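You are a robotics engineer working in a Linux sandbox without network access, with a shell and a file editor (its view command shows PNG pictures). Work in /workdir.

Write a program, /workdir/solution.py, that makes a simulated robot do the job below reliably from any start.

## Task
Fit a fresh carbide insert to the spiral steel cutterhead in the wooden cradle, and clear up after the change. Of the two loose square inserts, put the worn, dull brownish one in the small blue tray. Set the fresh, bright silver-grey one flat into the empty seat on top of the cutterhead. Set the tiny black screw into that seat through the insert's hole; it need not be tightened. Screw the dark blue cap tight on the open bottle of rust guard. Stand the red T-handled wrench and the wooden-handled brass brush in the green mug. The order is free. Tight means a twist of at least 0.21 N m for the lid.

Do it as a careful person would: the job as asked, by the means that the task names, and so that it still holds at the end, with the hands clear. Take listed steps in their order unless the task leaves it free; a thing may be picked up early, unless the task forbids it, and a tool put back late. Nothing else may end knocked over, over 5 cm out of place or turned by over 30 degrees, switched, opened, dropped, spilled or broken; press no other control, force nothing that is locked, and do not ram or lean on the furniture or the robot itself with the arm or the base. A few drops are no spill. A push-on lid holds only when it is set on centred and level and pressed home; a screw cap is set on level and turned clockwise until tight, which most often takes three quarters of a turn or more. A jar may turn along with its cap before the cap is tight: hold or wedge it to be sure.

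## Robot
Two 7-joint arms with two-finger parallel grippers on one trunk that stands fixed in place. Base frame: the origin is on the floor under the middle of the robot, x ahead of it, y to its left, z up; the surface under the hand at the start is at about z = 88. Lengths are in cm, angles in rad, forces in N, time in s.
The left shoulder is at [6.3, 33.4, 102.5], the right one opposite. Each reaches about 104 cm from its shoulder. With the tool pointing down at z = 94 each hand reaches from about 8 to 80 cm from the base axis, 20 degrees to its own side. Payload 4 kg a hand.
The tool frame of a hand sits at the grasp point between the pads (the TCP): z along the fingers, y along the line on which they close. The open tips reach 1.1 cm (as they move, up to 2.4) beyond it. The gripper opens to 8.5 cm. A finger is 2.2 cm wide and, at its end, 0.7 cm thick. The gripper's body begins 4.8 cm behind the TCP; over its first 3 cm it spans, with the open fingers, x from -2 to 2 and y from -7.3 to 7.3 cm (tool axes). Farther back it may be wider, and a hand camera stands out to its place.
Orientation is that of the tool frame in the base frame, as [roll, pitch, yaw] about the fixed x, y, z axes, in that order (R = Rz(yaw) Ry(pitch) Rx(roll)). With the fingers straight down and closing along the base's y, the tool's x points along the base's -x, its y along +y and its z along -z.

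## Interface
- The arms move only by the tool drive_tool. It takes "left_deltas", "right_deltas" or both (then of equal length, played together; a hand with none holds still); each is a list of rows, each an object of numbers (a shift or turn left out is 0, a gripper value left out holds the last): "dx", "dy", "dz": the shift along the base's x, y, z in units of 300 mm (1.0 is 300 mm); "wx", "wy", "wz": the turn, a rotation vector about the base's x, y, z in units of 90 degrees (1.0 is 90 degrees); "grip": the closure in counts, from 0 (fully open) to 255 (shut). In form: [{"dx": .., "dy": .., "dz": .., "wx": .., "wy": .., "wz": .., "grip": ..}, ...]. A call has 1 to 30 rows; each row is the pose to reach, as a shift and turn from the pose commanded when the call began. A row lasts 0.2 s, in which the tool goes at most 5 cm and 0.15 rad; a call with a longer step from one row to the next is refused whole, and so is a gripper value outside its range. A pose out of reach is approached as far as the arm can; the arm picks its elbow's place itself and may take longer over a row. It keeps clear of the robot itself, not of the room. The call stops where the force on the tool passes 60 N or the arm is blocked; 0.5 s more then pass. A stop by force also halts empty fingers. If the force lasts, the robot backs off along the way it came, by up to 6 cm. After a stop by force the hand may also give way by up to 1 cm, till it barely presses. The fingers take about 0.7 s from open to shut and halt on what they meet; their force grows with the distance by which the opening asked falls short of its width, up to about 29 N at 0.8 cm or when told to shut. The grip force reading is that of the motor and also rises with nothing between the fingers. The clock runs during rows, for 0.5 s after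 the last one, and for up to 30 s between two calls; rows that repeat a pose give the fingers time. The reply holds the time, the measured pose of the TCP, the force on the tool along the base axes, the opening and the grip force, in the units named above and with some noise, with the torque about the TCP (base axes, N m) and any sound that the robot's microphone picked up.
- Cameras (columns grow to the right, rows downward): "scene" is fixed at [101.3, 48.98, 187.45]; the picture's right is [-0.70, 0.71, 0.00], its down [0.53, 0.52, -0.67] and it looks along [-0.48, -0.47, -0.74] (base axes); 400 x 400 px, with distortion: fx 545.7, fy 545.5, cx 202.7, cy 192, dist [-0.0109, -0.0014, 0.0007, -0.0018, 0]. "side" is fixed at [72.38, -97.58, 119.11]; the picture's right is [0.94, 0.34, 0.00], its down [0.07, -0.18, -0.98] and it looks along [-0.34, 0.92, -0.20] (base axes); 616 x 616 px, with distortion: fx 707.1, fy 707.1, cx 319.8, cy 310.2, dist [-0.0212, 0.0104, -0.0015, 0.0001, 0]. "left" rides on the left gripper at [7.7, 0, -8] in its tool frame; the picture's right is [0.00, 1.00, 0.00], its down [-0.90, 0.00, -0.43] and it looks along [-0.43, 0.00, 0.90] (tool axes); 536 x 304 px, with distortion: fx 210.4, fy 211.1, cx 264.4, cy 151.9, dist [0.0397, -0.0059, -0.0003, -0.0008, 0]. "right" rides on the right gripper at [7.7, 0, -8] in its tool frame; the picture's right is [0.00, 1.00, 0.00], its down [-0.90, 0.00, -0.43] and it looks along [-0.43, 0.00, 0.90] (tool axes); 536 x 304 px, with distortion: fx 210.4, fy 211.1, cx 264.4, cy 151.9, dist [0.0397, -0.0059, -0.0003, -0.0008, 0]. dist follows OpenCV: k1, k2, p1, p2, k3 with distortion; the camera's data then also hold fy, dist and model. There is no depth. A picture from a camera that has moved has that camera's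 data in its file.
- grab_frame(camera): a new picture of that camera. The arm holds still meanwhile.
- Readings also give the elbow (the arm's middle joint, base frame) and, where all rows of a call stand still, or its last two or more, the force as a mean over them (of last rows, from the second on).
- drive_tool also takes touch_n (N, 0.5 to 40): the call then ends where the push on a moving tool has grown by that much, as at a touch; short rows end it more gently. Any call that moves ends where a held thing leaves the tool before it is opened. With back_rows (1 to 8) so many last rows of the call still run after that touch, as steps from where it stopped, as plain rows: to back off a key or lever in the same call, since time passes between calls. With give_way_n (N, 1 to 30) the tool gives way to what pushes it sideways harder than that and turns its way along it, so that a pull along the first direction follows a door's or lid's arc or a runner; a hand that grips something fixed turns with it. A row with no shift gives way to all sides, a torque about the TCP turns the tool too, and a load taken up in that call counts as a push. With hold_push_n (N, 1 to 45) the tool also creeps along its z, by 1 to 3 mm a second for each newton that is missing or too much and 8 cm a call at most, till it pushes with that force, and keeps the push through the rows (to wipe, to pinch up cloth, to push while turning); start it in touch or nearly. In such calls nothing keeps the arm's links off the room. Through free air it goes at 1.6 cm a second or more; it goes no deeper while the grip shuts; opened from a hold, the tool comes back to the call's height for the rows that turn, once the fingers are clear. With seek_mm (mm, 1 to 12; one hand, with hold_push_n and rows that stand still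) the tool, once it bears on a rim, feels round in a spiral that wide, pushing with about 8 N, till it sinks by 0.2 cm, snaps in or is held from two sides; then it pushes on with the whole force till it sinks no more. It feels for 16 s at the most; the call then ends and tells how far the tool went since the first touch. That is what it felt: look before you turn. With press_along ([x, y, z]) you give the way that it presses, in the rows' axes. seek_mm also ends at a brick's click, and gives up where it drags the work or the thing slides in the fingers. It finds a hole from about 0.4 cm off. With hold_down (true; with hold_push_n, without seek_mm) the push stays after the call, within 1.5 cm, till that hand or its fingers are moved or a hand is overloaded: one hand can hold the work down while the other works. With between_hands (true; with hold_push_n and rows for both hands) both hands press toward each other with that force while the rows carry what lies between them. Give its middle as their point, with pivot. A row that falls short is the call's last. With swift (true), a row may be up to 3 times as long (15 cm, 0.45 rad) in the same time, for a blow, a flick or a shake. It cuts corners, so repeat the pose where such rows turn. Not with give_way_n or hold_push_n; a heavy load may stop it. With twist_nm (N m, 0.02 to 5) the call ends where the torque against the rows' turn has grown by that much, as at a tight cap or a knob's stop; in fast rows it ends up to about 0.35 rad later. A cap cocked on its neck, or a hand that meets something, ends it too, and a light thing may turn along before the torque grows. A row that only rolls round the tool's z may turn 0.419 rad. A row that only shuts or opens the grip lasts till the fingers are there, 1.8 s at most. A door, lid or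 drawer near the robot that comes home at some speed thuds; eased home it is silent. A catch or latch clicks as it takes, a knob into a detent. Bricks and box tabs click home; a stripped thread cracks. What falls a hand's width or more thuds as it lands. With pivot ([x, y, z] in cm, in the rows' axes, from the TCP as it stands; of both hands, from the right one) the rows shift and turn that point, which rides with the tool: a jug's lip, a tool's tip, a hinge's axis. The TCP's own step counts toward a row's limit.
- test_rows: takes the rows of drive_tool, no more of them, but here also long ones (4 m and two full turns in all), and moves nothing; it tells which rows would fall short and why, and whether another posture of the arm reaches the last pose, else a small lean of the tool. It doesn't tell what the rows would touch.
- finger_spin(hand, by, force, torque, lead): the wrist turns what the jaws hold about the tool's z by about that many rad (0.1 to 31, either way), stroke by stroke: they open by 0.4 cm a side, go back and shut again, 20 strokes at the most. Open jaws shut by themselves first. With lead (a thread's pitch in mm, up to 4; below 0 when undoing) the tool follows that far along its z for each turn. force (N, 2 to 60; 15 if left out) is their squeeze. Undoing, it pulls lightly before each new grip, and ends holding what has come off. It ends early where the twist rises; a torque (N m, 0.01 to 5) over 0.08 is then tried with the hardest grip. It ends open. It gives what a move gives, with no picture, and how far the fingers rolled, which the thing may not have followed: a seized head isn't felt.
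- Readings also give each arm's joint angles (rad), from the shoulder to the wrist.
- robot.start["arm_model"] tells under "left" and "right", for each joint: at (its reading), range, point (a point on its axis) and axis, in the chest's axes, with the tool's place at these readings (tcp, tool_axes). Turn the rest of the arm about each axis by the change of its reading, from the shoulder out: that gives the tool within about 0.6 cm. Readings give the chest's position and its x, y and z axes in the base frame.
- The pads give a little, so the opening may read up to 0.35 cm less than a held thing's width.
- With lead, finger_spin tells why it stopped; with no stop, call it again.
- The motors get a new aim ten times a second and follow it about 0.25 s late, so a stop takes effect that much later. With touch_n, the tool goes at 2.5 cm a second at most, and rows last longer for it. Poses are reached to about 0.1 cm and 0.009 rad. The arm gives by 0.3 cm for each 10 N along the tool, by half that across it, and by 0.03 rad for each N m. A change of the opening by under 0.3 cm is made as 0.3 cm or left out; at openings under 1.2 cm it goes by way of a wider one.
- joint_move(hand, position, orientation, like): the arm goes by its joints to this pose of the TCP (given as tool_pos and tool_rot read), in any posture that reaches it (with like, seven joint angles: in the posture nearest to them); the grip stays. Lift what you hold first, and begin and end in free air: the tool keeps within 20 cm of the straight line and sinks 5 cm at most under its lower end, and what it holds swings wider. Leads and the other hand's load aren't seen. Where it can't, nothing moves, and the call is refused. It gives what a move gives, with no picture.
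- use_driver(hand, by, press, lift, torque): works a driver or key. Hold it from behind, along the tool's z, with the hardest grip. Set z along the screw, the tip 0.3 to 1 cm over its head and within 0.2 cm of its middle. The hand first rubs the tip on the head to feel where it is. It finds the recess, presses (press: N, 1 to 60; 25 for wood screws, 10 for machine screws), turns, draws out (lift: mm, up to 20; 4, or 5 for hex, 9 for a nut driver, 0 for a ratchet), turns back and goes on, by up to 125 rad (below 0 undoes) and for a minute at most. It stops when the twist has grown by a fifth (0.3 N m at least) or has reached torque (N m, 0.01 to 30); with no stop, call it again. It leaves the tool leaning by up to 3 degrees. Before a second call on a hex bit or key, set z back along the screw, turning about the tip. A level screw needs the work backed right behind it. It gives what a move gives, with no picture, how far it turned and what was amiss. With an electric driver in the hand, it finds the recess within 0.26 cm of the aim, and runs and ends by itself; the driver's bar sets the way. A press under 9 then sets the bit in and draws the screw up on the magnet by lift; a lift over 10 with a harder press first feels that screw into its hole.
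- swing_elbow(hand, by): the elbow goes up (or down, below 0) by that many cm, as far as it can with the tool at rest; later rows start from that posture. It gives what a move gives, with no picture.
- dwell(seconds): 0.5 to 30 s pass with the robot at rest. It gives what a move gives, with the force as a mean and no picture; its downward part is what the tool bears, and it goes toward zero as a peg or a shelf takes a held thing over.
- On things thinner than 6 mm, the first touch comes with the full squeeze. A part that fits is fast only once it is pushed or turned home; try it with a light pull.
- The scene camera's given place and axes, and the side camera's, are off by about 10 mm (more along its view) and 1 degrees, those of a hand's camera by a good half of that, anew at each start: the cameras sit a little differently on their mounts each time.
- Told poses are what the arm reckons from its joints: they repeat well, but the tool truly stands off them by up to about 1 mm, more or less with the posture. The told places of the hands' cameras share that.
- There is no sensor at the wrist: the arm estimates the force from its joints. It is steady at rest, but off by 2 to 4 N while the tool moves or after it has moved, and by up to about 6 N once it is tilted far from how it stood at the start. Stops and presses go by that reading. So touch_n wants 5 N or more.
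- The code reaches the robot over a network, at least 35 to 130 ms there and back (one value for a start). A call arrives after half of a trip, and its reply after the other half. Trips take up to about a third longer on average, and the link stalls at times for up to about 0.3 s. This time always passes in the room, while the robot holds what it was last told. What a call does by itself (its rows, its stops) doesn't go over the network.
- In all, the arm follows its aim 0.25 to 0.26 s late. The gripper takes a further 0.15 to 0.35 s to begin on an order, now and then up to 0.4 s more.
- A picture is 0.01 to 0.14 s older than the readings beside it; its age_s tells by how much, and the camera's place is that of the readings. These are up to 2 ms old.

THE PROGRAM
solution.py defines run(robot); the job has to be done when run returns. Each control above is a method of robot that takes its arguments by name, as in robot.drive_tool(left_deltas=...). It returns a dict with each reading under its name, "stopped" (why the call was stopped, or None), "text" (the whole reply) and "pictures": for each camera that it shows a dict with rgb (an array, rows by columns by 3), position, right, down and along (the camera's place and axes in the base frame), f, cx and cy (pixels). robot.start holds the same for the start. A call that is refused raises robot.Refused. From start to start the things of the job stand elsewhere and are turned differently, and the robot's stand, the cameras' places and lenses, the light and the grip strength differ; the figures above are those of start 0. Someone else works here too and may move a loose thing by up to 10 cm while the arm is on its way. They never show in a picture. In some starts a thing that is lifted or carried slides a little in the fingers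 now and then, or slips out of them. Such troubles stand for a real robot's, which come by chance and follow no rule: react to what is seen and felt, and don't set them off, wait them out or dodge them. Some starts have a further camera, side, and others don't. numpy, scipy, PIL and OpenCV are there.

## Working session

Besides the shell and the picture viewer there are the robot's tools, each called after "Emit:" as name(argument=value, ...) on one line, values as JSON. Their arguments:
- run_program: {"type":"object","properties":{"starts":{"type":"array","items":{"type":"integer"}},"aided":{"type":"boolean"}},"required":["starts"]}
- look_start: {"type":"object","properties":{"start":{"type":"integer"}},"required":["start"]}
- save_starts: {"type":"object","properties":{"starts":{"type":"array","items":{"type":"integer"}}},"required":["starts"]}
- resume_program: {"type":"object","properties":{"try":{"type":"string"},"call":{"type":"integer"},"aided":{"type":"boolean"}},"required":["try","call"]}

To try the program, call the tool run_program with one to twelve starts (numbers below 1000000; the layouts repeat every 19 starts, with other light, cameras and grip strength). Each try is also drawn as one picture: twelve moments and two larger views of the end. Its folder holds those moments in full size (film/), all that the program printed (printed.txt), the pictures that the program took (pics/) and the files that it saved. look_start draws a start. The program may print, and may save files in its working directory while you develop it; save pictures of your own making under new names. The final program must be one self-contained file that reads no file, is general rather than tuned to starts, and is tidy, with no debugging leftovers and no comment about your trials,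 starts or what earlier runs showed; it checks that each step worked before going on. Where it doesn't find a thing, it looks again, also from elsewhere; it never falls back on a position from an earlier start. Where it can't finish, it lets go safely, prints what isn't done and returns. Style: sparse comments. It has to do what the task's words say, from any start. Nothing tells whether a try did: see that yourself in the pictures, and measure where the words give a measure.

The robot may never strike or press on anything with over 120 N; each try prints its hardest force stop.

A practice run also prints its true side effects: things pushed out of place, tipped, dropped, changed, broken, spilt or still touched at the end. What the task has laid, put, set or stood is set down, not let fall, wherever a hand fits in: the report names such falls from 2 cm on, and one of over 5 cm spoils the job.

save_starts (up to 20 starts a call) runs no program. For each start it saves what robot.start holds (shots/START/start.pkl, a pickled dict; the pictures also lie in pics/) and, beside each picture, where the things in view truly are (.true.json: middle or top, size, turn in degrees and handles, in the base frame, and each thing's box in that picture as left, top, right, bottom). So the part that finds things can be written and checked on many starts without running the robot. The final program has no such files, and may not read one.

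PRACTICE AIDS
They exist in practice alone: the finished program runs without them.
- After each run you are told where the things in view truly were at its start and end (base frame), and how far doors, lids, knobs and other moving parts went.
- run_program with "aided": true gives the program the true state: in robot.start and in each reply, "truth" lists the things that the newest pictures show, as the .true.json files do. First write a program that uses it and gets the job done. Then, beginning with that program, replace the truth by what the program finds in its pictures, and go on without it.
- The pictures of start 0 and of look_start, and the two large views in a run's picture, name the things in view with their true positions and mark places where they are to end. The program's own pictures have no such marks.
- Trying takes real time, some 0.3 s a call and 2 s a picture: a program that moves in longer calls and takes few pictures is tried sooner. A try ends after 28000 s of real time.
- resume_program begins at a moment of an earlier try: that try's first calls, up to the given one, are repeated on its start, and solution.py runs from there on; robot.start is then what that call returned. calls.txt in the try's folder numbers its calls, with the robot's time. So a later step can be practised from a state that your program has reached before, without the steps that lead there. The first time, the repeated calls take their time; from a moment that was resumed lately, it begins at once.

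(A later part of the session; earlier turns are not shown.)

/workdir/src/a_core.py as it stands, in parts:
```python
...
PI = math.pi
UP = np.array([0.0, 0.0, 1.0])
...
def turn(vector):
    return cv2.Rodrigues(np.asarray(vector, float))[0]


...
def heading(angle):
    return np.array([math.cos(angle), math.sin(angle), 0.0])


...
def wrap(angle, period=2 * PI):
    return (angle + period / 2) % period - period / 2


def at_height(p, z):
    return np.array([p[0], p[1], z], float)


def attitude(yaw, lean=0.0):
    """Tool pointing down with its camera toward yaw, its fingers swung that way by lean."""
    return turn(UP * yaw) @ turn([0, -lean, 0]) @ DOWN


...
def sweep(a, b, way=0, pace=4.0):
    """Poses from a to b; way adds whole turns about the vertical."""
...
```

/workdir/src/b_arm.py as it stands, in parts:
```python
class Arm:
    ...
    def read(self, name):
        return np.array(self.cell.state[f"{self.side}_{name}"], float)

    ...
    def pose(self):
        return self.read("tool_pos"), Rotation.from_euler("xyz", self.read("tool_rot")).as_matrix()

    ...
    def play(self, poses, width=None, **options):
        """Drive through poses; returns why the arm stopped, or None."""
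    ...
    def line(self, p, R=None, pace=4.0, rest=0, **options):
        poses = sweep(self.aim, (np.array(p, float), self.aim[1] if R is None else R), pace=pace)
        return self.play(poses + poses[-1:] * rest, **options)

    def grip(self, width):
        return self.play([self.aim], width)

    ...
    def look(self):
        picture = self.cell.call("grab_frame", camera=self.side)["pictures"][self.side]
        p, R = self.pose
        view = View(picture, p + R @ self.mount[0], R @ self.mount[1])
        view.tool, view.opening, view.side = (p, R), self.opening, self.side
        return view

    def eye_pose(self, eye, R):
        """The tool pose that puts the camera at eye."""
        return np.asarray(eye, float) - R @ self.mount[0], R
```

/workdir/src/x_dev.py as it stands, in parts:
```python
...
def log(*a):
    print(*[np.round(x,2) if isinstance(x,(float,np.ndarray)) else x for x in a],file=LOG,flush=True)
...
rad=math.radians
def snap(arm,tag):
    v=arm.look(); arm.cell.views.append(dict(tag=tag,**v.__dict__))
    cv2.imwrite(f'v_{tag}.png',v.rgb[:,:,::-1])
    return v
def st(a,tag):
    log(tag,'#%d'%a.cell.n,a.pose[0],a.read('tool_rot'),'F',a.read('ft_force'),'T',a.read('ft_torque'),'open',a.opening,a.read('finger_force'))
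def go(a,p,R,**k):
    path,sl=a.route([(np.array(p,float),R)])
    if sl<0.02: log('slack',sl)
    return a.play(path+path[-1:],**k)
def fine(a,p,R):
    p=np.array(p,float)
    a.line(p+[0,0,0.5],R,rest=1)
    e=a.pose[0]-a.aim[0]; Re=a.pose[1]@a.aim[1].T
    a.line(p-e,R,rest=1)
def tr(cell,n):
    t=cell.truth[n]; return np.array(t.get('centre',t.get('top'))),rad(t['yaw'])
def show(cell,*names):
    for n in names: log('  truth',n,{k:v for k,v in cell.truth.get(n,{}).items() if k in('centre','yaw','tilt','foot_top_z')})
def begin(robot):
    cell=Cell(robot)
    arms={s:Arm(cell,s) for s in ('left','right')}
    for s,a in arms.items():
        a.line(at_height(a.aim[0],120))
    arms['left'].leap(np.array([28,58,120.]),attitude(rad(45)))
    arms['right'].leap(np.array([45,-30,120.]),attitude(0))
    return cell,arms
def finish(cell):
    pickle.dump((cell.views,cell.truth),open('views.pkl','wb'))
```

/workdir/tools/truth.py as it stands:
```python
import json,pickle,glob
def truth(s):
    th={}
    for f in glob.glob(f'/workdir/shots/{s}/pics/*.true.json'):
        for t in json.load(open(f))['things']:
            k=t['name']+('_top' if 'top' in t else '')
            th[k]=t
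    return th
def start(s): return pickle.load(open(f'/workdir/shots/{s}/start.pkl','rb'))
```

Emit:
run_program(starts=[0], aided=true)

```text
start 0: the program ran to its end; ended at 335 s after 267 calls; force stops 0; side effects: none; picture: runs/009_start0/film.png
truly, at the start (base frame, cm): worn carbide insert middle [44.7, -28.6, 88.1], turned 27.0 degrees; insert tray middle [50.5, -13.4, 88.8], turned -170.0 degrees; carbide insert middle [44.2, -38.1, 88.1], turned 96.0 degrees; top insert seat top [52.9, 7.0, 95.2], turned -108.0 degrees; insert screw middle [46.1, -19.1, 88.4], turned 156.0 degrees; rust guard bottle middle [35.7, -49.0, 96.1], turned 50.0 degrees; star wrench middle [65.6, -16.4, 88.9], turned -129.0 degrees; mug top [33.8, 3.9, 88.7], turned 60.0 degrees; brass brush middle [61.1, 6.9, 88.9], turned -87.0 degrees; helical cutterhead middle [52.9, 8.0, 92.3], turned -90.0 degrees; mug middle [34.7, 5.5, 92.7], turned 60.0 degrees; lid middle [30.0, -25.0, 88.8], turned -90.0 degrees; cutterhead cradle middle [52.9, 7.0, 90.3], turned -90.0 degrees; polishing block middle [53.4, -26.0, 89.6], turned -5.0 degrees; walnut panel middle [55.9, -39.0, 88.9], turned -90.0 degrees; bench dog middle [68.4, 11.9, 89.1], turned -10.0 degrees
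truly, at the end (base frame, cm): worn carbide insert middle [44.7, -28.6, 88.1], turned 27.0 degrees; insert tray middle [50.5, -13.4, 88.8], turned -170.0 degrees; carbide insert middle [44.4, -38.1, 88.1], turned -79.0 degrees; top insert seat top [52.9, 7.0, 95.2], turned -108.0 degrees; insert screw middle [46.1, -19.1, 88.4], turned 156.0 degrees; rust guard bottle middle [35.7, -49.0, 96.1], turned 50.0 degrees; star wrench middle [65.6, -16.4, 88.9], turned -129.0 degrees; mug top [33.8, 3.9, 88.7], turned 60.0 degrees; brass brush middle [61.1, 6.9, 88.9], turned -87.0 degrees; walnut panel middle [55.9, -39.0, 88.9], turned -90.0 degrees; polishing block middle [53.4, -26.0, 89.6], turned -5.0 degrees; sanding block middle [53.4, -55.0, 89.5], turned -5.0 degrees; lid middle [30.0, -25.0, 88.8], turned -90.0 degrees; wax tin lid middle [45.4, -65.0, 91.6], turned -90.0 degrees; wax tin middle [45.4, -65.0, 89.9], turned -90.0 degrees; beech blank middle [32.4, -63.0, 90.0], turned -85.0 degrees
truly, parts that move: walnut peg slides from 0 (shut) to 20 (open) mm: 0 at the start, 0 to 0 on the way, 0 at the end
```

```bash
cd /workdir && grep -v "   #" runs/009_start0/log.txt | sed 's/np.float64//' | cut -c1-200
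```

```text
0 (0, 1.45, 5) ((90.38), 1.45, 0.1) (1.47, 0.0) ok 0 [88.0, 88.2] 0 [88.0, 88.2] 1.47
1 (0, 1.38, 5) ((90.38), 1.47, 15.7) (1.47, 15.9) ok 0 [88.8, 89.0] 0 [88.7, 89.0] 1.47
2 (0, 1.3, 5) ((90.38), 1.47, 17.0) (1.47, 16.6) ok 0 [88.8, 89.1] 0 [88.7, 89.0] 1.47
3 (0, 1.38, 0) ((90.39), 1.47, 16.3) (1.47, 16.8) ok 0 [89.1, 89.4] 0 [89.1, 89.4] 1.47
4 (0, 1.0, 5) ((90.36), 1.47, 16.3) (1.47, 16.3) ok 0 [88.8, 89.1] 0 [88.8, 89.0] 1.47
5 (0.25, 1.45, 5) ((90.38), 1.47, 2.0) (1.47, 1.9) ok 0 [88.9, 89.1] 0 [88.8, 89.1] 1.47
6 (0.25, 1.38, 5) ((90.36), 1.47, 18.1) (1.47, 18.3) LOST2 0 [88.8, 89.1] 0 [88.0, 88.2] 1.36
7 (0.25, 1.3, 5) ((90.38), 1.47, 15.9) (1.47, 16.2) ok 0 [89.0, 89.3] 0 [89.0, 89.3] 1.47
8 (0.25, 1.38, 0) ((90.37), 1.51, 3.8) (1.51, 3.3) ok 0 [89.1, 89.3] 0 [89.0, 89.3] 1.51
9 (0.25, 1.0, 5) ((90.4), 1.47, 15.6) (1.47, 15.8) ok 0 [88.9, 89.2] 0 [88.9, 89.1] 1.47
10 (0.45, 1.45, 5) ((90.37), 1.47, 8.7) (1.47, 8.4) ok 0 [88.9, 89.1] 0 [88.9, 89.2] 1.47
11 (0.45, 1.38, 5) ((90.36), 1.47, 7.8) (1.47, 7.1) ok 0 [88.8, 89.0] 0 [88.8, 89.1] 1.47
12 (0.45, 1.3, 5) ((90.36), 1.47, 15.5) (1.47, 14.9) ok 0 [88.8, 89.1] 1 [88.8, 89.0] 1.47
13 (0.45, 1.38, 0) ((90.38), 1.47, 4.2) (1.47, 3.5) ok 0 [89.1, 89.4] 0 [89.1, 89.3] 1.47
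14 (0.45, 1.0, 5) ((90.38), 1.47, 16.4) (1.47, 16.5) ok 0 [89.0, 89.3] 0 [88.9, 89.2] 1.47
15 (-0.3, 1.45, 5) ((90.38), 1.47, 1.7) (1.47, 2.5) ok 0 [89.2, 89.4] 0 [89.1, 89.3] 1.47
16 (-0.3, 1.38, 5) ((90.4), 1.47, 15.9) (1.47, 16.0) ok 0 [89.3, 89.5] 0 [89.3, 89.5] 1.47
17 (-0.3, 1.3, 5) ((90.37), 1.47, 16.7) (1.47, 16.7) LOST2 0 [89.3, 89.5] 0 [88.0, 88.2] 1.24
18 (-0.3, 1.38, 0) ((90.39), 1.47, 19.0) (1.47, 19.2) LOST2 0 [89.1, 89.4] 0 [88.0, 88.2] 1.15
19 (-0.3, 1.0, 5) ((90.36), 1.47, 15.5) (1.47, 15.7) ok 0 [89.0, 89.2] 0 [88.9, 89.1] 1.47
```

```bash
cd /workdir && python3 -c "
import sys; sys.path.insert(0,'tools')
from truth import *
for s in range(19):
    t=truth(s)
    f=lambda n:'%5.1f %5.1f %4d'%(*t[n].get('centre',t[n].get('top'))[:2],t[n]['yaw']) if n in t else '?'*16
    print('%2d'%s,*[n[:4]+f(n)+' |' for n in ('carbide insert','worn carbide insert','insert screw','insert tray','top insert seat_top','rust guard bottle','mug','star wrench')])
"
cat > src/y_phys4.py <<'EOF'
def run(robot):
    cell,arms=begin(robot); a=arms['right']
    n='carbide insert'
    p,y=tr(cell,n); y=wrap(y,PI/2); home=p.copy()
    a.grip(2.3)
    go(a,at_height(p,110),attitude(y))
    go(a,at_height(p,96),attitude(y)); snap(a,'i0')
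    V=[(off,w,5) for rep in range(6) for off in (0,0.35) for w in (1.42,1.1)]
    a.look()
    for i,(off,w,push) in enumerate(V):
        p,y=tr(cell,n); y=wrap(y,PI/2)
        a.line(at_height(p,90.7)+heading(y)*off,attitude(y),rest=1)
        a.line(at_height(a.aim[0],90.0),pace=0.1,touch_n=6)
        k=dict(hold_push_n=push) if push else {}
        for t in range(4):
            a.play([a.aim]*4,1.85,**k)
            a.play([a.aim]*4,w,**k); f=float(a.read('finger_force'))
            if w<1.3 or 2<f<12: break
            w+=0.03 if f>=12 else -0.03
        g=(t,float(a.pose[0][2]),a.opening,float(a.read('finger_force')))
        r1=a.line(at_height(a.pose[0],91.5),pace=0.4); l=(a.opening,float(a.read('finger_force')))
        r2=None
        if not r1:
            q=a.aim; m=(q[0]+[0,0,5],attitude(y+0.5)); e=(at_height(home,91.5),q[1])
            r2=a.play(sweep(q,m)+sweep(m,e)+sweep(e,m)+sweep(m,e))
        o=a.opening
        a.line(at_height(a.aim[0],90.5),pace=1)
        a.grip(2.3)
        a.line(at_height(a.aim[0],92.5))
        a.look(); t2=cell.truth[n]
        log(i,(off,round(w,2),push),g,l,'LOST1' if r1 else 'LOST2' if r2 else 'ok',o,t2['tilt'])
    finish(cell)
EOF
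cat src/a_core.py src/b_arm.py src/x_dev.py src/y_phys4.py > solution.py
```

```text
 0 carb 44.2 -38.1   96 | worn 44.7 -28.6   27 | inse 46.1 -19.1  156 | inse 50.5 -13.4 -170 | top  52.9   7.0 -108 | rust 35.7 -49.0   50 | mug 34.7   5.5   60 | star 65.6 -16.4 -129 |
 1 carb 29.6 -10.8   68 | worn 28.7 -27.8  154 | inse 28.8  25.2 -129 | inse 34.5  -3.0  115 | top  52.9  12.0 -108 | rust 44.6 -24.7  -12 | mug 39.4  45.4   47 | star 80.0 -13.2  -78 |
 2 carb 39.9 -11.5   64 | worn 31.0  19.6  140 | inse 50.4   2.4   20 | inse 52.1  -3.2  179 | top  52.9  22.0 -108 | rust 26.3 -17.6  -30 | mug 31.0  12.2 -179 | star 78.1  -0.1  164 |
 3 carb 46.1 -25.9   54 | worn 37.2 -33.9 -165 | inse 44.0  15.2   19 | inse 48.5 -15.0   -1 | top  52.9   7.0 -108 | rust 37.3 -47.3  -96 | mug 34.1  25.6  -98 | star 76.0 -16.7 -111 |
 4 carb 40.5 -26.4  -25 | worn 33.7   5.4   66 | inse 32.3  20.2  158 | inse 24.9   3.7 -116 | top  47.9  17.0 -108 | rust 22.4 -30.3  144 | mug???????????????? | star 70.5  -6.0  -12 |
 5 carb 58.0 -17.4  152 | worn 41.7 -23.2   82 | inse 34.3 -30.5   27 | inse 43.5 -13.9  -86 | top  52.9   2.0 -108 | rust 33.7 -40.1   55 | mug 30.0  32.1  -11 | star 72.7 -23.3  159 |
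 6 carb 38.4  -9.9   54 | worn 39.3 -25.0  -77 | inse 44.9   1.2 -106 | inse 37.5  -1.6 -176 | top  52.9  12.0 -108 | rust 43.2 -18.6  169 | mug 33.1  27.5  -21 | star 68.8  -8.9  -93 |
 7 carb 31.8 -25.5  105 | worn 41.1 -16.0   37 | inse 27.4  20.0  -58 | inse 67.3 -18.7 -171 | top  52.9  12.0 -108 | rust 49.2  -7.0  -75 | mug 28.2   8.8  -43 | star 64.0  -9.0  -90 |
 8 carb 40.8 -31.0  167 | worn 26.6 -34.0   68 | inse 37.0  -9.1   65 | inse 67.3 -27.3  -40 | top  47.9   7.0 -108 | rust 28.9 -11.7 -124 | mug 25.6   3.8   80 | star 77.7  -3.2  -69 |
 9 carb 51.4  -9.6   -1 | worn 25.4 -27.8   76 | inse 36.2 -16.3  -99 | inse 43.6  -7.6   96 | top  52.9   7.0 -108 | rust 26.1 -34.7   32 | mug 38.3  28.8  123 | star 70.7 -24.1   44 |
10 carb 25.7   6.1   17 | worn 21.6   8.5   54 | inse 27.6  14.7  175 | inse 36.6 -14.5  -20 | top  47.9  12.0 -108 | rust 25.1  -8.3 -158 | mug 27.2  41.2   -8 | star 60.0 -13.4   13 |
11 carb 41.0  -9.5  176 | worn 39.8  -5.7  -79 | inse 48.4  -4.0    1 | inse 59.5  -6.9  148 | top  47.9  17.0 -108 | rust 27.4 -37.8 -112 | mug 31.6  32.0 -110 | star 76.7 -12.3  -73 |
12 carb 50.5  -8.4   64 | worn 26.7 -10.4   45 | inse 42.9 -14.9  164 | inse 43.4 -29.2 -123 | top  52.9  12.0 -108 | rust 41.9 -41.7  177 | mug 31.5  27.5   41 | star 78.1 -21.3  -91 |
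13 carb 29.1 -11.7   82 | worn 31.6  -6.3   89 | inse 41.4  11.0  -79 | inse 71.2 -30.9  -45 | top  52.9   7.0 -108 | rust 27.0 -35.4 -160 | mug 35.0  29.0   17 | star 83.0 -13.6  180 |
14 carb 35.0 -37.5   43 | worn 33.8  -7.9  175 | inse 31.8  -8.9 -147 | inse 50.5 -13.9 -169 | top  52.9   7.0 -108 | rust 36.3 -48.8  -80 | mug 35.0  25.3 -172 | star 70.7 -23.6   22 |
15 carb 41.7   3.5   45 | worn 44.0   1.8   38 | inse 40.4 -10.0  128 | inse 31.3  -8.2  159 | top  52.9  12.0 -108 | rust 39.4 -42.6  -51 | mug???????????????? | star 69.3 -19.4   65 |
16 carb 35.0 -19.6   84 | worn 26.6  -7.3 -178 | inse 44.0  -1.4 -109 | inse 43.6 -12.1   94 | top  52.9   7.0 -108 | rust 25.0 -40.1    8 | mug 34.0  26.1   33 | star 64.2 -18.6 -163 |
17 carb 52.3 -31.6 -131 | worn 39.5   3.2  137 | inse 29.6  13.8 -162 | inse 48.6 -11.0   66 | top  57.9  12.0 -108 | rust 39.6 -33.2  -13 | mug 31.8  27.9   99 | star 78.6 -17.7  146 |
18 carb 27.6 -11.9   82 | worn 47.2 -24.6  -91 | inse 25.4  20.3   74 | inse 39.7  -7.9   86 | top  52.9  12.0 -108 | rust 48.5  -8.8   70 | mug 35.5  16.0   -3 | star 66.5 -15.2   85 |
```

Emit:
run_program(starts=[3,8,16,17], aided=true)

```text
start 3: the program ran to its end; ended at 409 s after 270 calls; force stops 0; side effects: none; picture: runs/010_start3/film.png
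truly, at the start (base frame, cm): worn carbide insert middle [37.2, -33.9, 88.1], turned -165.0 degrees; insert tray middle [48.5, -15.0, 88.8], turned -1.0 degrees; carbide insert middle [46.1, -25.9, 88.1], turned 54.0 degrees; top insert seat top [52.9, 7.0, 95.2], turned -108.0 degrees; insert screw middle [44.0, 15.2, 88.4], turned 19.0 degrees; rust guard bottle middle [37.3, -47.3, 96.1], turned -96.0 degrees; star wrench middle [76.0, -16.7, 88.9], turned -111.0 degrees; mug top [34.3, 27.4, 88.7], turned -98.0 degrees; brass brush middle [61.1, 6.9, 88.9], turned -87.0 degrees; helical cutterhead middle [52.9, 8.0, 92.3], turned -90.0 degrees; lid middle [30.0, -25.0, 88.8], turned -90.0 degrees; polishing block middle [53.4, -26.0, 89.6], turned -5.0 degrees; cutterhead cradle middle [52.9, 7.0, 90.3], turned -90.0 degrees; mug middle [34.1, 25.6, 92.7], turned -98.0 degrees; walnut panel middle [55.9, -39.0, 88.9], turned -90.0 degrees; bench dog middle [68.4, 11.9, 89.1], turned -10.0 degrees
truly, at the end (base frame, cm): worn carbide insert middle [37.2, -33.9, 88.1], turned -165.0 degrees; insert tray middle [48.5, -15.0, 88.8], turned -1.0 degrees; carbide insert middle [45.8, -25.7, 88.1], turned 142.0 degrees; top insert seat top [52.9, 7.0, 95.2], turned -108.0 degrees; insert screw middle [44.0, 15.2, 88.4], turned 19.0 degrees; rust guard bottle middle [37.3, -47.3, 96.1], turned -96.0 degrees; star wrench middle [76.0, -16.7, 88.9], turned -111.0 degrees; mug top [34.3, 27.4, 88.7], turned -98.0 degrees; brass brush middle [61.1, 6.9, 88.9], turned -87.0 degrees; polishing block middle [53.4, -26.0, 89.6], turned -5.0 degrees; lid middle [30.0, -25.0, 88.8], turned -90.0 degrees; walnut panel middle [55.9, -39.0, 88.9], turned -90.0 degrees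; sanding block middle [53.4, -55.0, 89.5], turned -5.0 degrees; bench dog middle [69.2, -4.1, 89.1], turned 5.0 degrees; helical cutterhead middle [52.9, 8.0, 92.3], turned -90.0 degrees; cutterhead cradle middle [52.9, 7.0, 90.3], turned -90.0 degrees

start 8: the program ran to its end; ended at 371 s after 250 calls; force stops 0; side effects: none; picture: runs/010_start8/film.png
truly, at the start (base frame, cm): worn carbide insert middle [26.6, -34.0, 88.1], turned 68.0 degrees; insert tray middle [67.3, -27.3, 88.8], turned -40.0 degrees; carbide insert middle [40.8, -31.0, 88.1], turned 167.0 degrees; top insert seat top [47.9, 7.0, 95.2], turned -108.0 degrees; insert screw middle [37.0, -9.1, 88.4], turned 65.0 degrees; rust guard bottle middle [28.9, -11.7, 96.1], turned -124.0 degrees; star wrench middle [77.7, -3.2, 88.9], turned -69.0 degrees; mug top [25.3, 2.0, 88.7], turned 80.0 degrees; brass brush middle [56.1, 6.9, 88.9], turned -87.0 degrees; helical cutterhead middle [47.9, 8.0, 92.3], turned -90.0 degrees; cutterhead cradle middle [47.9, 7.0, 90.3], turned -90.0 degrees; mug middle [25.6, 3.8, 92.7], turned 80.0 degrees; polishing block middle [48.4, -26.0, 89.6], turned -5.0 degrees; bench dog middle [63.4, 11.9, 89.1], turned -10.0 degrees; bench dog middle [64.2, -4.1, 89.1], turned 5.0 degrees; lid middle [25.0, -25.0, 88.8], turned -90.0 degrees
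truly, at the end (base frame, cm): worn carbide insert middle [26.6, -34.0, 88.1], turned 68.0 degrees; insert tray middle [67.3, -27.3, 88.8], turned -40.0 degrees; carbide insert middle [40.6, -30.8, 88.1], turned -124.0 degrees; top insert seat top [47.9, 7.0, 95.2], turned -108.0 degrees; insert screw middle [37.0, -9.1, 88.4], turned 65.0 degrees; rust guard bottle middle [28.9, -11.7, 96.1], turned -124.0 degrees; star wrench middle [77.7, -3.2, 88.9], turned -69.0 degrees; mug top [25.3, 2.0, 88.7], turned 80.0 degrees; brass brush middle [56.1, 6.9, 88.9], turned -87.0 degrees; polishing block middle [48.4, -26.0, 89.6], turned -5.0 degrees; walnut panel middle [50.9, -39.0, 88.9], turned -90.0 degrees; lid middle [25.0, -25.0, 88.8], turned -90.0 degrees; sanding block middle [48.4, -55.0, 89.5], turned -5.0 degrees; wax tin lid middle [40.4, -65.0, 91.6], turned -90.0 degrees; wax tin middle [40.4, -65.0, 89.9], turned -90.0 degrees; beech blank middle [27.4, -63.0, 90.0], turned -85.0 degrees

start 16: the program ran to its end; ended at 404 s after 265 calls; force stops 0; side effects: none; picture: runs/010_start16/film.png
truly, at the start (base frame, cm): worn carbide insert middle [26.6, -7.3, 88.1], turned -178.0 degrees; insert tray middle [43.6, -12.1, 88.8], turned 94.0 degrees; carbide insert middle [35.0, -19.6, 88.1], turned 84.0 degrees; top insert seat top [52.9, 7.0, 95.2], turned -108.0 degrees; insert screw middle [44.0, -1.4, 88.4], turned -109.0 degrees; rust guard bottle middle [25.0, -40.1, 96.1], turned 8.0 degrees; star wrench middle [64.2, -18.6, 88.9], turned -163.0 degrees; mug top [32.5, 25.1, 88.7], turned 33.0 degrees; brass brush middle [61.1, 6.9, 88.9], turned -87.0 degrees; helical cutterhead middle [52.9, 8.0, 92.3],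 turned -90.0 degrees; mug middle [34.0, 26.1, 92.7], turned 33.0 degrees; cutterhead cradle middle [52.9, 7.0, 90.3], turned -90.0 degrees; lid middle [30.0, -25.0, 88.8], turned -90.0 degrees; waterstone middle [52.4, 36.0, 89.8], turned -90.0 degrees; polishing block middle [53.4, -26.0, 89.6], turned -5.0 degrees; bench dog middle [68.4, 11.9, 89.1], turned -10.0 degrees
truly, at the end (base frame, cm): worn carbide insert middle [26.6, -7.3, 88.1], turned -178.0 degrees; insert tray middle [43.6, -12.1, 88.8], turned 94.0 degrees; carbide insert middle [34.6, -19.5, 88.1], turned 84.0 degrees; top insert seat top [52.9, 7.0, 95.2], turned -108.0 degrees; insert screw middle [44.0, -1.4, 88.4], turned -109.0 degrees; rust guard bottle middle [25.0, -40.1, 96.1], turned 8.0 degrees; star wrench middle [64.2, -18.6, 88.9], turned -163.0 degrees; mug top [32.5, 25.1, 88.7], turned 33.0 degrees; brass brush middle [61.1, 6.9, 88.9], turned -87.0 degrees; lid middle [30.0, -25.0, 88.8], turned -90.0 degrees; polishing block middle [53.4, -26.0, 89.6], turned -5.0 degrees; walnut panel middle [55.9, -39.0, 88.9], turned -90.0 degrees; helical cutterhead middle [52.9, 8.0, 92.3], turned -90.0 degrees; cutterhead cradle middle [52.9, 7.0, 90.3], turned -90.0 degrees; bench dog middle [69.2, -4.1, 89.1], turned 5.0 degrees; sanding block middle [53.4, -55.0, 89.5], turned -5.0 degrees

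start 17: the program ran to its end; ended at 375 s after 248 calls; force stops 0; side effects: none; picture: runs/010_start17/film.png
truly, at the start (base frame, cm): worn carbide insert middle [39.5, 3.2, 88.1], turned 137.0 degrees; insert tray middle [48.6, -11.0, 88.8], turned 66.0 degrees; carbide insert middle [52.3, -31.6, 88.1], turned -131.0 degrees; top insert seat top [57.9, 12.0, 95.2], turned -108.0 degrees; insert screw middle [29.6, 13.8, 88.4], turned -162.0 degrees; rust guard bottle middle [39.6, -33.2, 96.1], turned -13.0 degrees; star wrench middle [78.6, -17.7, 88.9], turned 146.0 degrees; mug top [32.1, 26.1, 88.7], turned 99.0 degrees; brass brush middle [66.1, 11.9, 88.9], turned -87.0 degrees; lid middle [35.0, -20.0, 88.8], turned -90.0 degrees; mug middle [31.8, 27.9, 92.7], turned 99.0 degrees; polishing block middle [58.4, -21.0, 89.6], turned -5.0 degrees; helical cutterhead middle [57.9, 13.0, 92.3], turned -90.0 degrees; walnut panel middle [60.9, -34.0, 88.9], turned -90.0 degrees; cutterhead cradle middle [57.9, 12.0, 90.3], turned -90.0 degrees; sanding block middle [58.4, -50.0, 89.5], turned -5.0 degrees
truly, at the end (base frame, cm): worn carbide insert middle [39.5, 3.2, 88.1], turned 137.0 degrees; insert tray middle [48.6, -11.0, 88.8], turned 66.0 degrees; carbide insert middle [50.1, -35.6, 88.1], turned 158.0 degrees; top insert seat top [57.9, 12.0, 95.2], turned -108.0 degrees; insert screw middle [29.6, 13.8, 88.4], turned -162.0 degrees; rust guard bottle middle [39.6, -33.2, 96.1], turned -13.0 degrees; star wrench middle [78.6, -17.7, 88.9], turned 146.0 degrees; mug top [32.1, 26.1, 88.7], turned 99.0 degrees; brass brush middle [66.1, 11.9, 88.9], turned -87.0 degrees; walnut panel middle [60.9, -34.0, 88.9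], turned -90.0 degrees; polishing block middle [58.4, -21.0, 89.6], turned -5.0 degrees; sanding block middle [58.4, -50.0, 89.5], turned -5.0 degrees; lid middle [35.0, -20.0, 88.8], turned -90.0 degrees; wax tin lid middle [50.4, -60.0, 91.6], turned -90.0 degrees; wax tin middle [50.4, -60.0, 89.9], turned -90.0 degrees; beech blank middle [37.4, -58.0, 90.0], turned -85.0 degrees
```

```bash
cd /workdir; for s in 3 8 16 17; do echo == $s; grep -v "   #" runs/010_start$s/log.txt | sed 's/np.float64//' | cut -c1-200; done
```

```text
== 3
0 (0, 1.42, 5) (0, 90.43, 1.48, 11.3) (1.48, 11.5) ok 1.48 0
1 (0, 1.1, 5) (0, 90.43, 1.48, 17.3) (1.48, 17.8) ok 1.48 0
2 (0.35, 1.42, 5) (0, 90.43, 1.48, 9.4) (1.48, 8.8) ok 1.48 0
3 (0.35, 1.1, 5) (0, 90.44, 1.48, 18.5) (1.48, 18.1) ok 1.48 0
4 (0, 1.39, 5) (1, 90.43, 1.48, 2.3) (1.48, 2.5) ok 1.48 0
5 (0, 1.1, 5) (0, 90.45, 1.48, 17.8) (1.48, 18.5) ok 1.48 0
6 (0.35, 1.42, 5) (2, 90.43, 1.48, 9.2) (1.48, 9.3) ok 1.48 0
7 (0.35, 1.1, 5) (0, 90.44, 1.48, 18.5) (1.48, 18.4) ok 1.48 0
8 (0, 1.45, 5) (1, 90.42, 1.48, 10.1) (1.48, 10.4) ok 1.48 0
9 (0, 1.1, 5) (0, 90.43, 1.48, 17.7) (1.48, 17.7) ok 1.48 0
10 (0.35, 1.42, 5) (0, 90.42, 1.52, 8.7) (1.52, 8.4) ok 1.52 0
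11 (0.35, 1.1, 5) (0, 90.43, 1.48, 17.7) (1.48, 17.4) LOST2 0.72 0
12 (0, 1.42, 5) (0, 90.43, 1.48, 2.4) (1.48, 2.6) ok 1.48 0
13 (0, 1.1, 5) (0, 90.43, 1.48, 18.5) (1.48, 17.8) ok 1.48 0
14 (0.35, 1.42, 5) (2, 90.44, 1.48, 9.8) (1.48, 10.1) ok 1.48 0
15 (0.35, 1.1, 5) (0, 90.42, 1.52, 18.0) (1.52, 17.9) LOST2 0.68 0
16 (0, 1.42, 5) (2, 90.44, 1.48, 2.4) (1.48, 2.5) ok 1.48 0
17 (0, 1.1, 5) (0, 90.43, 1.52, 18.0) (1.52, 18.2) ok 1.48 0
18 (0.35, 1.42, 5) (0, 90.43, 1.48, 9.3) (1.48, 9.4) ok 1.48 0
19 (0.35, 1.1, 5) (0, 90.43, 1.48, 18.0) (1.48, 18.0) ok 1.48 0
20 (0, 1.48, 5) (3, 90.42, 1.48, 18.9) (1.52, 0.1) LOST1 1.52 0
21 (0, 1.1, 5) (0, 90.42, 1.48, 17.6) (1.48, 18.1) ok 1.48 0
22 (0.35, 1.42, 5) (0, 90.41, 1.48, 9.5) (1.48, 9.4) ok 1.48 0
23 (0.35, 1.1, 5) (0, 90.45, 1.48, 17.2) (1.48, 17.4) ok 1.48 0
== 8
0 (0, 1.42, 5) (0, 90.41, 1.47, 5.7) (1.47, 5.7) ok 1.47 0
1 (0, 1.1, 5) (0, 90.43, 1.47, 17.1) (1.47, 17.4) LOST2 1.08 0
2 (0.35, 1.42, 5) (0, 90.42, 1.47, 6.6) (1.47, 6.2) ok 1.47 0
3 (0.35, 1.1, 5) (0, 90.43, 1.47, 20.0) (1.47, 19.7) LOST2 0.87 0
4 (0, 1.42, 5) (0, 90.41, 1.47, 5.6) (1.47, 5.6) ok 1.47 0
5 (0, 1.1, 5) (0, 90.44, 1.47, 17.9) (1.47, 18.5) ok 1.47 0
6 (0.35, 1.42, 5) (0, 90.42, 1.47, 7.9) (1.47, 8.2) ok 1.47 0
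7 (0.35, 1.1, 5) (0, 90.43, 1.47, 19.5) (0.85, 0.1) LOST2 0.87 0
8 (0, 1.42, 5) (0, 90.44, 1.47, 7.1) (1.47, 6.6) ok 1.47 0
9 (0, 1.1, 5) (0, 90.43, 1.47, 18.2) (1.47, 18.2) ok 1.47 0
10 (0.35, 1.42, 5) (0, 90.43, 1.47, 2.1) (1.47, 2.7) ok 1.47 0
11 (0.35, 1.1, 5) (0, 90.42, 1.47, 18.9) (1.47, 18.5) ok 1.47 0
12 (0, 1.39, 5) (1, 90.42, 1.47, 7.6) (1.47, 7.1) ok 1.47 0
13 (0, 1.1, 5) (0, 90.42, 1.47, 19.7) (1.47, 20.0) ok 1.47 0
14 (0.35, 1.42, 5) (0, 90.4, 1.52, 5.8) (1.52, 5.0) ok 1.47 0
15 (0.35, 1.1, 5) (0, 90.45, 1.47, 17.1) (0.97, 0.0) LOST1 0.97 0
16 (0, 1.42, 5) (0, 90.42, 1.47, 2.1) (1.47, 1.7) ok 1.47 0
17 (0, 1.1, 5) (0, 90.42, 1.47, 17.3) (1.47, 17.5) ok 1.47 0
18 (0.35, 1.42, 5) (0, 90.42, 1.47, 8.0) (1.47, 7.6) ok 1.47 0
19 (0.35, 1.1, 5) (0, 90.42, 1.47, 20.5) (1.47, 21.0) LOST2 0.87 0
20 (0, 1.42, 5) (0, 90.42, 1.47, 7.1) (1.47, 7.9) ok 1.47 0
21 (0, 1.1, 5) (0, 90.42, 1.47, 19.5) (1.47, 19.8) ok 1.47 0
22 (0.35, 1.42, 5) (0, 90.42, 1.47, 8.4) (1.47, 8.4) ok 1.47 0
23 (0.35, 1.1, 5) (0, 90.43, 1.47, 19.5) (1.47, 19.8) ok 1.47 0
== 16
0 (0, 1.42, 5) (0, 90.44, 1.48, 2.5) (1.48, 2.5) ok 1.48 0
1 (0, 1.1, 5) (0, 90.44, 1.48, 15.5) (1.48, 15.9) ok 1.48 0
2 (0.35, 1.45, 5) (1, 90.44, 1.48, 2.2) (1.48, 1.4) ok 1.48 0
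3 (0.35, 1.1, 5) (0, 90.47, 1.48, 15.9) (1.48, 15.8) ok 1.48 0
4 (0, 1.42, 5) (3, 90.44, 1.48, 0.7) (1.48, 1.1) ok 1.48 0
5 (0, 1.1, 5) (0, 90.45, 1.48, 16.8) (1.48, 16.8) ok 1.48 0
6 (0.35, 1.42, 5) (0, 90.43, 1.48, 8.2) (1.48, 7.5) ok 1.48 0
7 (0.35, 1.1, 5) (0, 90.47, 1.48, 15.2) (1.48, 15.5) ok 1.48 0
8 (0, 1.42, 5) (0, 90.45, 1.48, 3.1) (1.48, 3.7) ok 1.48 0
9 (0, 1.1, 5) (0, 90.44, 1.48, 16.6) (1.48, 17.4) ok 1.48 0
10 (0.35, 1.42, 5) (0, 90.46, 1.48, 5.0) (1.48, 4.6) ok 1.48 0
11 (0.35, 1.1, 5) (0, 90.44, 1.48, 15.5) (1.48, 15.2) ok 1.48 0
12 (0, 1.42, 5) (2, 90.45, 1.48, 8.0) (1.48, 8.7) ok 1.48 0
13 (0, 1.1, 5) (0, 90.46, 1.48, 14.9) (1.48, 15.4) ok 1.48 0
14 (0.35, 1.42, 5) (0, 90.44, 1.48, 3.2) (1.48, 3.7) ok 1.48 0
15 (0.35, 1.1, 5) (0, 90.43, 1.48, 15.5) (1.48, 15.4) ok 1.48 0
16 (0, 1.42, 5) (0, 90.44, 1.52, 4.9) (1.52, 5.0) ok 1.48 0
17 (0, 1.1, 5) (0, 90.46, 1.48, 14.8) (1.48, 15.4) ok 1.48 0
18 (0.35, 1.45, 5) (1, 90.46, 1.48, 4.7) (1.48, 3.7) ok 1.48 0
19 (0.35, 1.1, 5) (0, 90.45, 1.48, 15.6) (1.48, 15.5) ok 1.48 0
20 (0, 1.42, 5) (0, 90.46, 1.48, 2.7) (1.48, 3.4) ok 1.48 0
21 (0, 1.1, 5) (0, 90.45, 1.52, 14.8) (1.52, 15.2) ok 1.48 0
22 (0.35, 1.39, 5) (1, 90.46, 1.48, 5.5) (1.48, 5.5) ok 1.48 0
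23 (0.35, 1.1, 5) (0, 90.44, 1.48, 15.5) (1.48, 15.6) ok 1.48 0
== 17
0 (0, 1.42, 5) (0, 90.46, 1.48, 2.2) (1.41, 0.0) ok 1.41 0
1 (0, 1.1, 5) (0, 90.72, 2.05, 0.0) (1.1, 0.0) ok 1.1 0
2 (0.35, 1.39, 5) (1, 90.45, 1.48, 6.8) (1.48, 6.9) ok 1.48 0
3 (0.35, 1.1, 5) (0, 90.47, 1.48, 19.7) (1.48, 19.7) ok 1.48 0
4 (0, 1.42, 5) (0, 90.45, 1.48, 4.3) (1.48, 4.4) ok 1.48 0
5 (0, 1.1, 5) (0, 90.45, 1.48, 20.0) (1.48, 19.9) ok 1.48 0
6 (0.35, 1.42, 5) (0, 90.45, 1.52, 8.8) (1.52, 8.6) ok 1.48 0
7 (0.35, 1.1, 5) (0, 90.44, 1.48, 20.0) (1.48, 20.5) ok 1.48 0
8 (0, 1.42, 5) (0, 90.45, 1.6, 3.4) (1.48, 3.3) LOST1 1.48 0
9 (0, 1.1, 5) (0, 90.45, 1.48, 18.7) (1.48, 19.3) ok 1.48 0
10 (0.35, 1.42, 5) (0, 90.44, 1.48, 9.0) (1.48, 8.4) ok 1.48 0
11 (0.35, 1.1, 5) (0, 90.46, 1.48, 20.4) (0.91, 0.0) LOST1 0.91 0
12 (0, 1.42, 5) (0, 90.45, 1.48, 2.2) (1.48, 2.2) ok 1.48 0
13 (0, 1.1, 5) (0, 90.73, 0.99, 2.8) (1.41, 0.2) LOST1 1.41 0
14 (0.35, 1.42, 5) (0, 90.44, 1.48, 2.4) (1.48, 1.8) ok 1.48 0
15 (0.35, 1.1, 5) (0, 90.46, 1.48, 18.9) (1.48, 18.1) ok 1.48 0
16 (0, 1.42, 5) (0, 90.43, 1.48, 9.6) (1.48, 9.8) ok 1.48 0
17 (0, 1.1, 5) (0, 90.44, 1.48, 19.8) (1.48, 20.2) ok 1.48 0
18 (0.35, 1.42, 5) (0, 90.46, 1.48, 3.5) (1.48, 3.8) ok 1.48 0
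19 (0.35, 1.1, 5) (0, 90.46, 1.48, 18.8) (1.48, 18.6) ok 1.48 0
20 (0, 1.42, 5) (0, 90.45, 1.48, 6.2) (1.48, 7.0) ok 1.48 0
21 (0, 1.1, 5) (0, 90.44, 1.52, 19.3) (1.52, 19.5) ok 1.48 0
22 (0.35, 1.42, 5) (0, 90.45, 1.48, 8.6) (1.48, 8.6) ok 1.48 0
23 (0.35, 1.1, 5) (0, 90.43, 1.48, 21.2) (1.48, 21.3) LOST2 0.87 0
```

```bash
cd /workdir && cat > src/y_phys3.py <<'EOF'
def pinch(a,p,y,off=0):
    R=attitude(y)
    a.grip(2.3)
    go(a,at_height(p,96),R)
    fine(a,at_height(p,90.8)+heading(y)*off,R)
    a.line(at_height(a.aim[0],90.0),pace=0.1,touch_n=6)
    k=dict(hold_push_n=5); w=1.42
    for t in range(5):
        a.play([a.aim]*4,1.85,**k)
        a.play([a.aim]*4,w,**k); f=float(a.read('finger_force'))
        if 3<f<12: break
        w+=0.02 if f>=12 else -0.02
    st(a,'grip')
    a.line(at_height(a.aim[0],93),pace=0.5); st(a,'lift')
def run(robot):
    cell,arms=begin(robot); a=arms['right']
    n='carbide insert'
    p,y=tr(cell,n); y=wrap(y,PI/2)
    off=0.4
    pinch(a,p,y,off); snap(a,'i3'); show(cell,n)
    s,sy=tr(cell,'top insert seat_top')
    a.line(at_height(a.aim[0],104))
    Y=rad(-18)
    go(a,at_height(s,104),attitude(Y))
    fine(a,at_height(s,98.6)+heading(Y)*off,attitude(Y)); st(a,'over'); snap(a,'s0'); show(cell,n)
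    a.line(at_height(a.aim[0],97.2),pace=0.1,touch_n=5); st(a,'touch along'); snap(a,'s1'); show(cell,n)
    a.grip(1.9); st(a,'open'); snap(a,'s4'); show(cell,n)
    a.line(at_height(a.aim[0],101),pace=1); snap(a,'s5'); show(cell,n)
    go(a,*a.eye_pose(at_height(s,107),attitude(0,rad(25)))); snap(a,'s6')
    go(a,at_height(s,106),attitude(0))
    p,y=tr(cell,'insert screw')
    go(a,at_height(p,106),attitude(0))
    a.grip(1.9)
    go(a,at_height(p,96),attitude(0)); snap(a,'w0')
    fine(a,at_height(p,90.8),attitude(0)); st(a,'screw above'); snap(a,'w1')
    a.grip(0.7); st(a,'grip'); snap(a,'w2'); show(cell,'insert screw')
    a.line(at_height(a.aim[0],93),pace=1); st(a,'lift'); snap(a,'w3'); show(cell,'insert screw')
    a.line(at_height(a.aim[0],104))
    go(a,at_height(s,104),attitude(rad(-18)))
    fine(a,at_height(s,99),attitude(rad(-18))); st(a,'over'); snap(a,'w4'); show(cell,'insert screw','carbide insert')
    a.line(at_height(a.aim[0],97.2),pace=0.1,touch_n=5); st(a,'touch'); snap(a,'w5'); show(cell,'insert screw','carbide insert')
    a.grip(1.6); st(a,'open'); snap(a,'w6'); show(cell,'insert screw','carbide insert')
    a.line(at_height(a.aim[0],101),pace=1); snap(a,'w7'); show(cell,'insert screw','carbide insert')
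    go(a,*a.eye_pose(at_height(s,107),attitude(0,rad(25)))); snap(a,'w8')
    go(a,at_height(s,110),attitude(0))
    # cap
    p,y=tr(cell,'lid'); b,_=tr(cell,'rust guard bottle')
    a.grip(5)
    go(a,at_height(p,110),attitude(0))
    go(a,at_height(p,95),attitude(0)); snap(a,'c0')
    fine(a,at_height(p,90.6),attitude(0)); snap(a,'c1')
    a.grip(2.0); st(a,'cap grip')
    a.line(at_height(p,112)); snap(a,'c2'); show(cell,'lid')
    Y=rad(100)
    go(a,at_height(b,112),attitude(Y)); snap(a,'c3')
    fine(a,at_height(b,107.6),attitude(Y)); snap(a,'c4'); show(cell,'lid','rust guard bottle'); log(a.read('joint angles'))
    a.line(at_height(a.aim[0],104),pace=0.15,touch_n=6); st(a,'cap touch'); snap(a,'c5'); show(cell,'lid','rust guard bottle')
    a.play([a.aim]*6,hold_push_n=25); st(a,'press')
    for i in range(6):
        p,R=a.aim
        r=a.play([(p,turn(-UP*0.1*(k+1))@R) for k in range(8)],hold_push_n=25,twist_nm=0.4); st(a,'spin'); snap(a,f'c6{i}'); show(cell,'lid','rust guard bottle')
        if r: break
    finish(cell)
EOF
cat src/a_core.py src/b_arm.py src/x_dev.py src/y_phys3.py > solution.py
```

```text
(no output)
```

Emit:
run_program(starts=[0], aided=true)

```text
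start 0: the program ran to its end; ended at 113 s after 82 calls; force stops 0; side effects: rust spray/cap is still touched; picture: runs/011_start0/film.png
truly, at the start (base frame, cm): worn carbide insert middle [44.7, -28.6, 88.1], turned 27.0 degrees; insert tray middle [50.5, -13.4, 88.8], turned -170.0 degrees; carbide insert middle [44.2, -38.1, 88.1], turned 96.0 degrees; top insert seat top [52.9, 7.0, 95.2], turned -108.0 degrees; insert screw middle [46.1, -19.1, 88.4], turned 156.0 degrees; rust guard bottle middle [35.7, -49.0, 96.1], turned 50.0 degrees; star wrench middle [65.6, -16.4, 88.9], turned -129.0 degrees; mug top [33.8, 3.9, 88.7], turned 60.0 degrees; brass brush middle [61.1, 6.9, 88.9], turned -87.0 degrees; helical cutterhead middle [52.9, 8.0, 92.3], turned -90.0 degrees; mug middle [34.7, 5.5, 92.7], turned 60.0 degrees; lid middle [30.0, -25.0, 88.8], turned -90.0 degrees; cutterhead cradle middle [52.9, 7.0, 90.3], turned -90.0 degrees; polishing block middle [53.4, -26.0, 89.6], turned -5.0 degrees; walnut panel middle [55.9, -39.0, 88.9], turned -90.0 degrees; bench dog middle [68.4, 11.9, 89.1], turned -10.0 degrees
truly, at the end (base frame, cm): worn carbide insert middle [44.7, -28.6, 88.1], turned 27.0 degrees; insert tray middle [50.6, -13.4, 88.8], turned -169.0 degrees; carbide insert middle [52.9, 7.1, 95.5], turned 80.0 degrees; top insert seat top [53.0, 7.0, 95.2], turned -108.0 degrees; insert screw middle [53.0, 7.0, 95.6], turned 137.0 degrees; rust guard bottle middle [36.0, -49.2, 96.1], turned 28.0 degrees; star wrench middle [65.6, -16.4, 88.9], turned -129.0 degrees; mug top [33.8, 3.9, 88.7], turned 60.0 degrees; brass brush middle [61.1, 6.9, 88.9], turned -87.0 degrees; lid middle [36.0, -49.2,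 103.8], turned 95.0 degrees; beech blank middle [32.4, -63.0, 90.0], turned -85.0 degrees; wax tin lid middle [45.4, -65.0, 91.6], turned -90.0 degrees; sanding block middle [53.4, -55.0, 89.5], turned -5.0 degrees; wax tin middle [45.4, -65.0, 89.9], turned -90.0 degrees; walnut panel middle [55.9, -39.0, 88.9], turned -90.0 degrees; beeswax puck middle [56.4, -67.0, 89.1], turned -90.0 degrees
truly, parts that move: walnut peg slides from 0 (shut) to 20 (open) mm: 0 at the start, 0 to 0 on the way, 0 at the end
```

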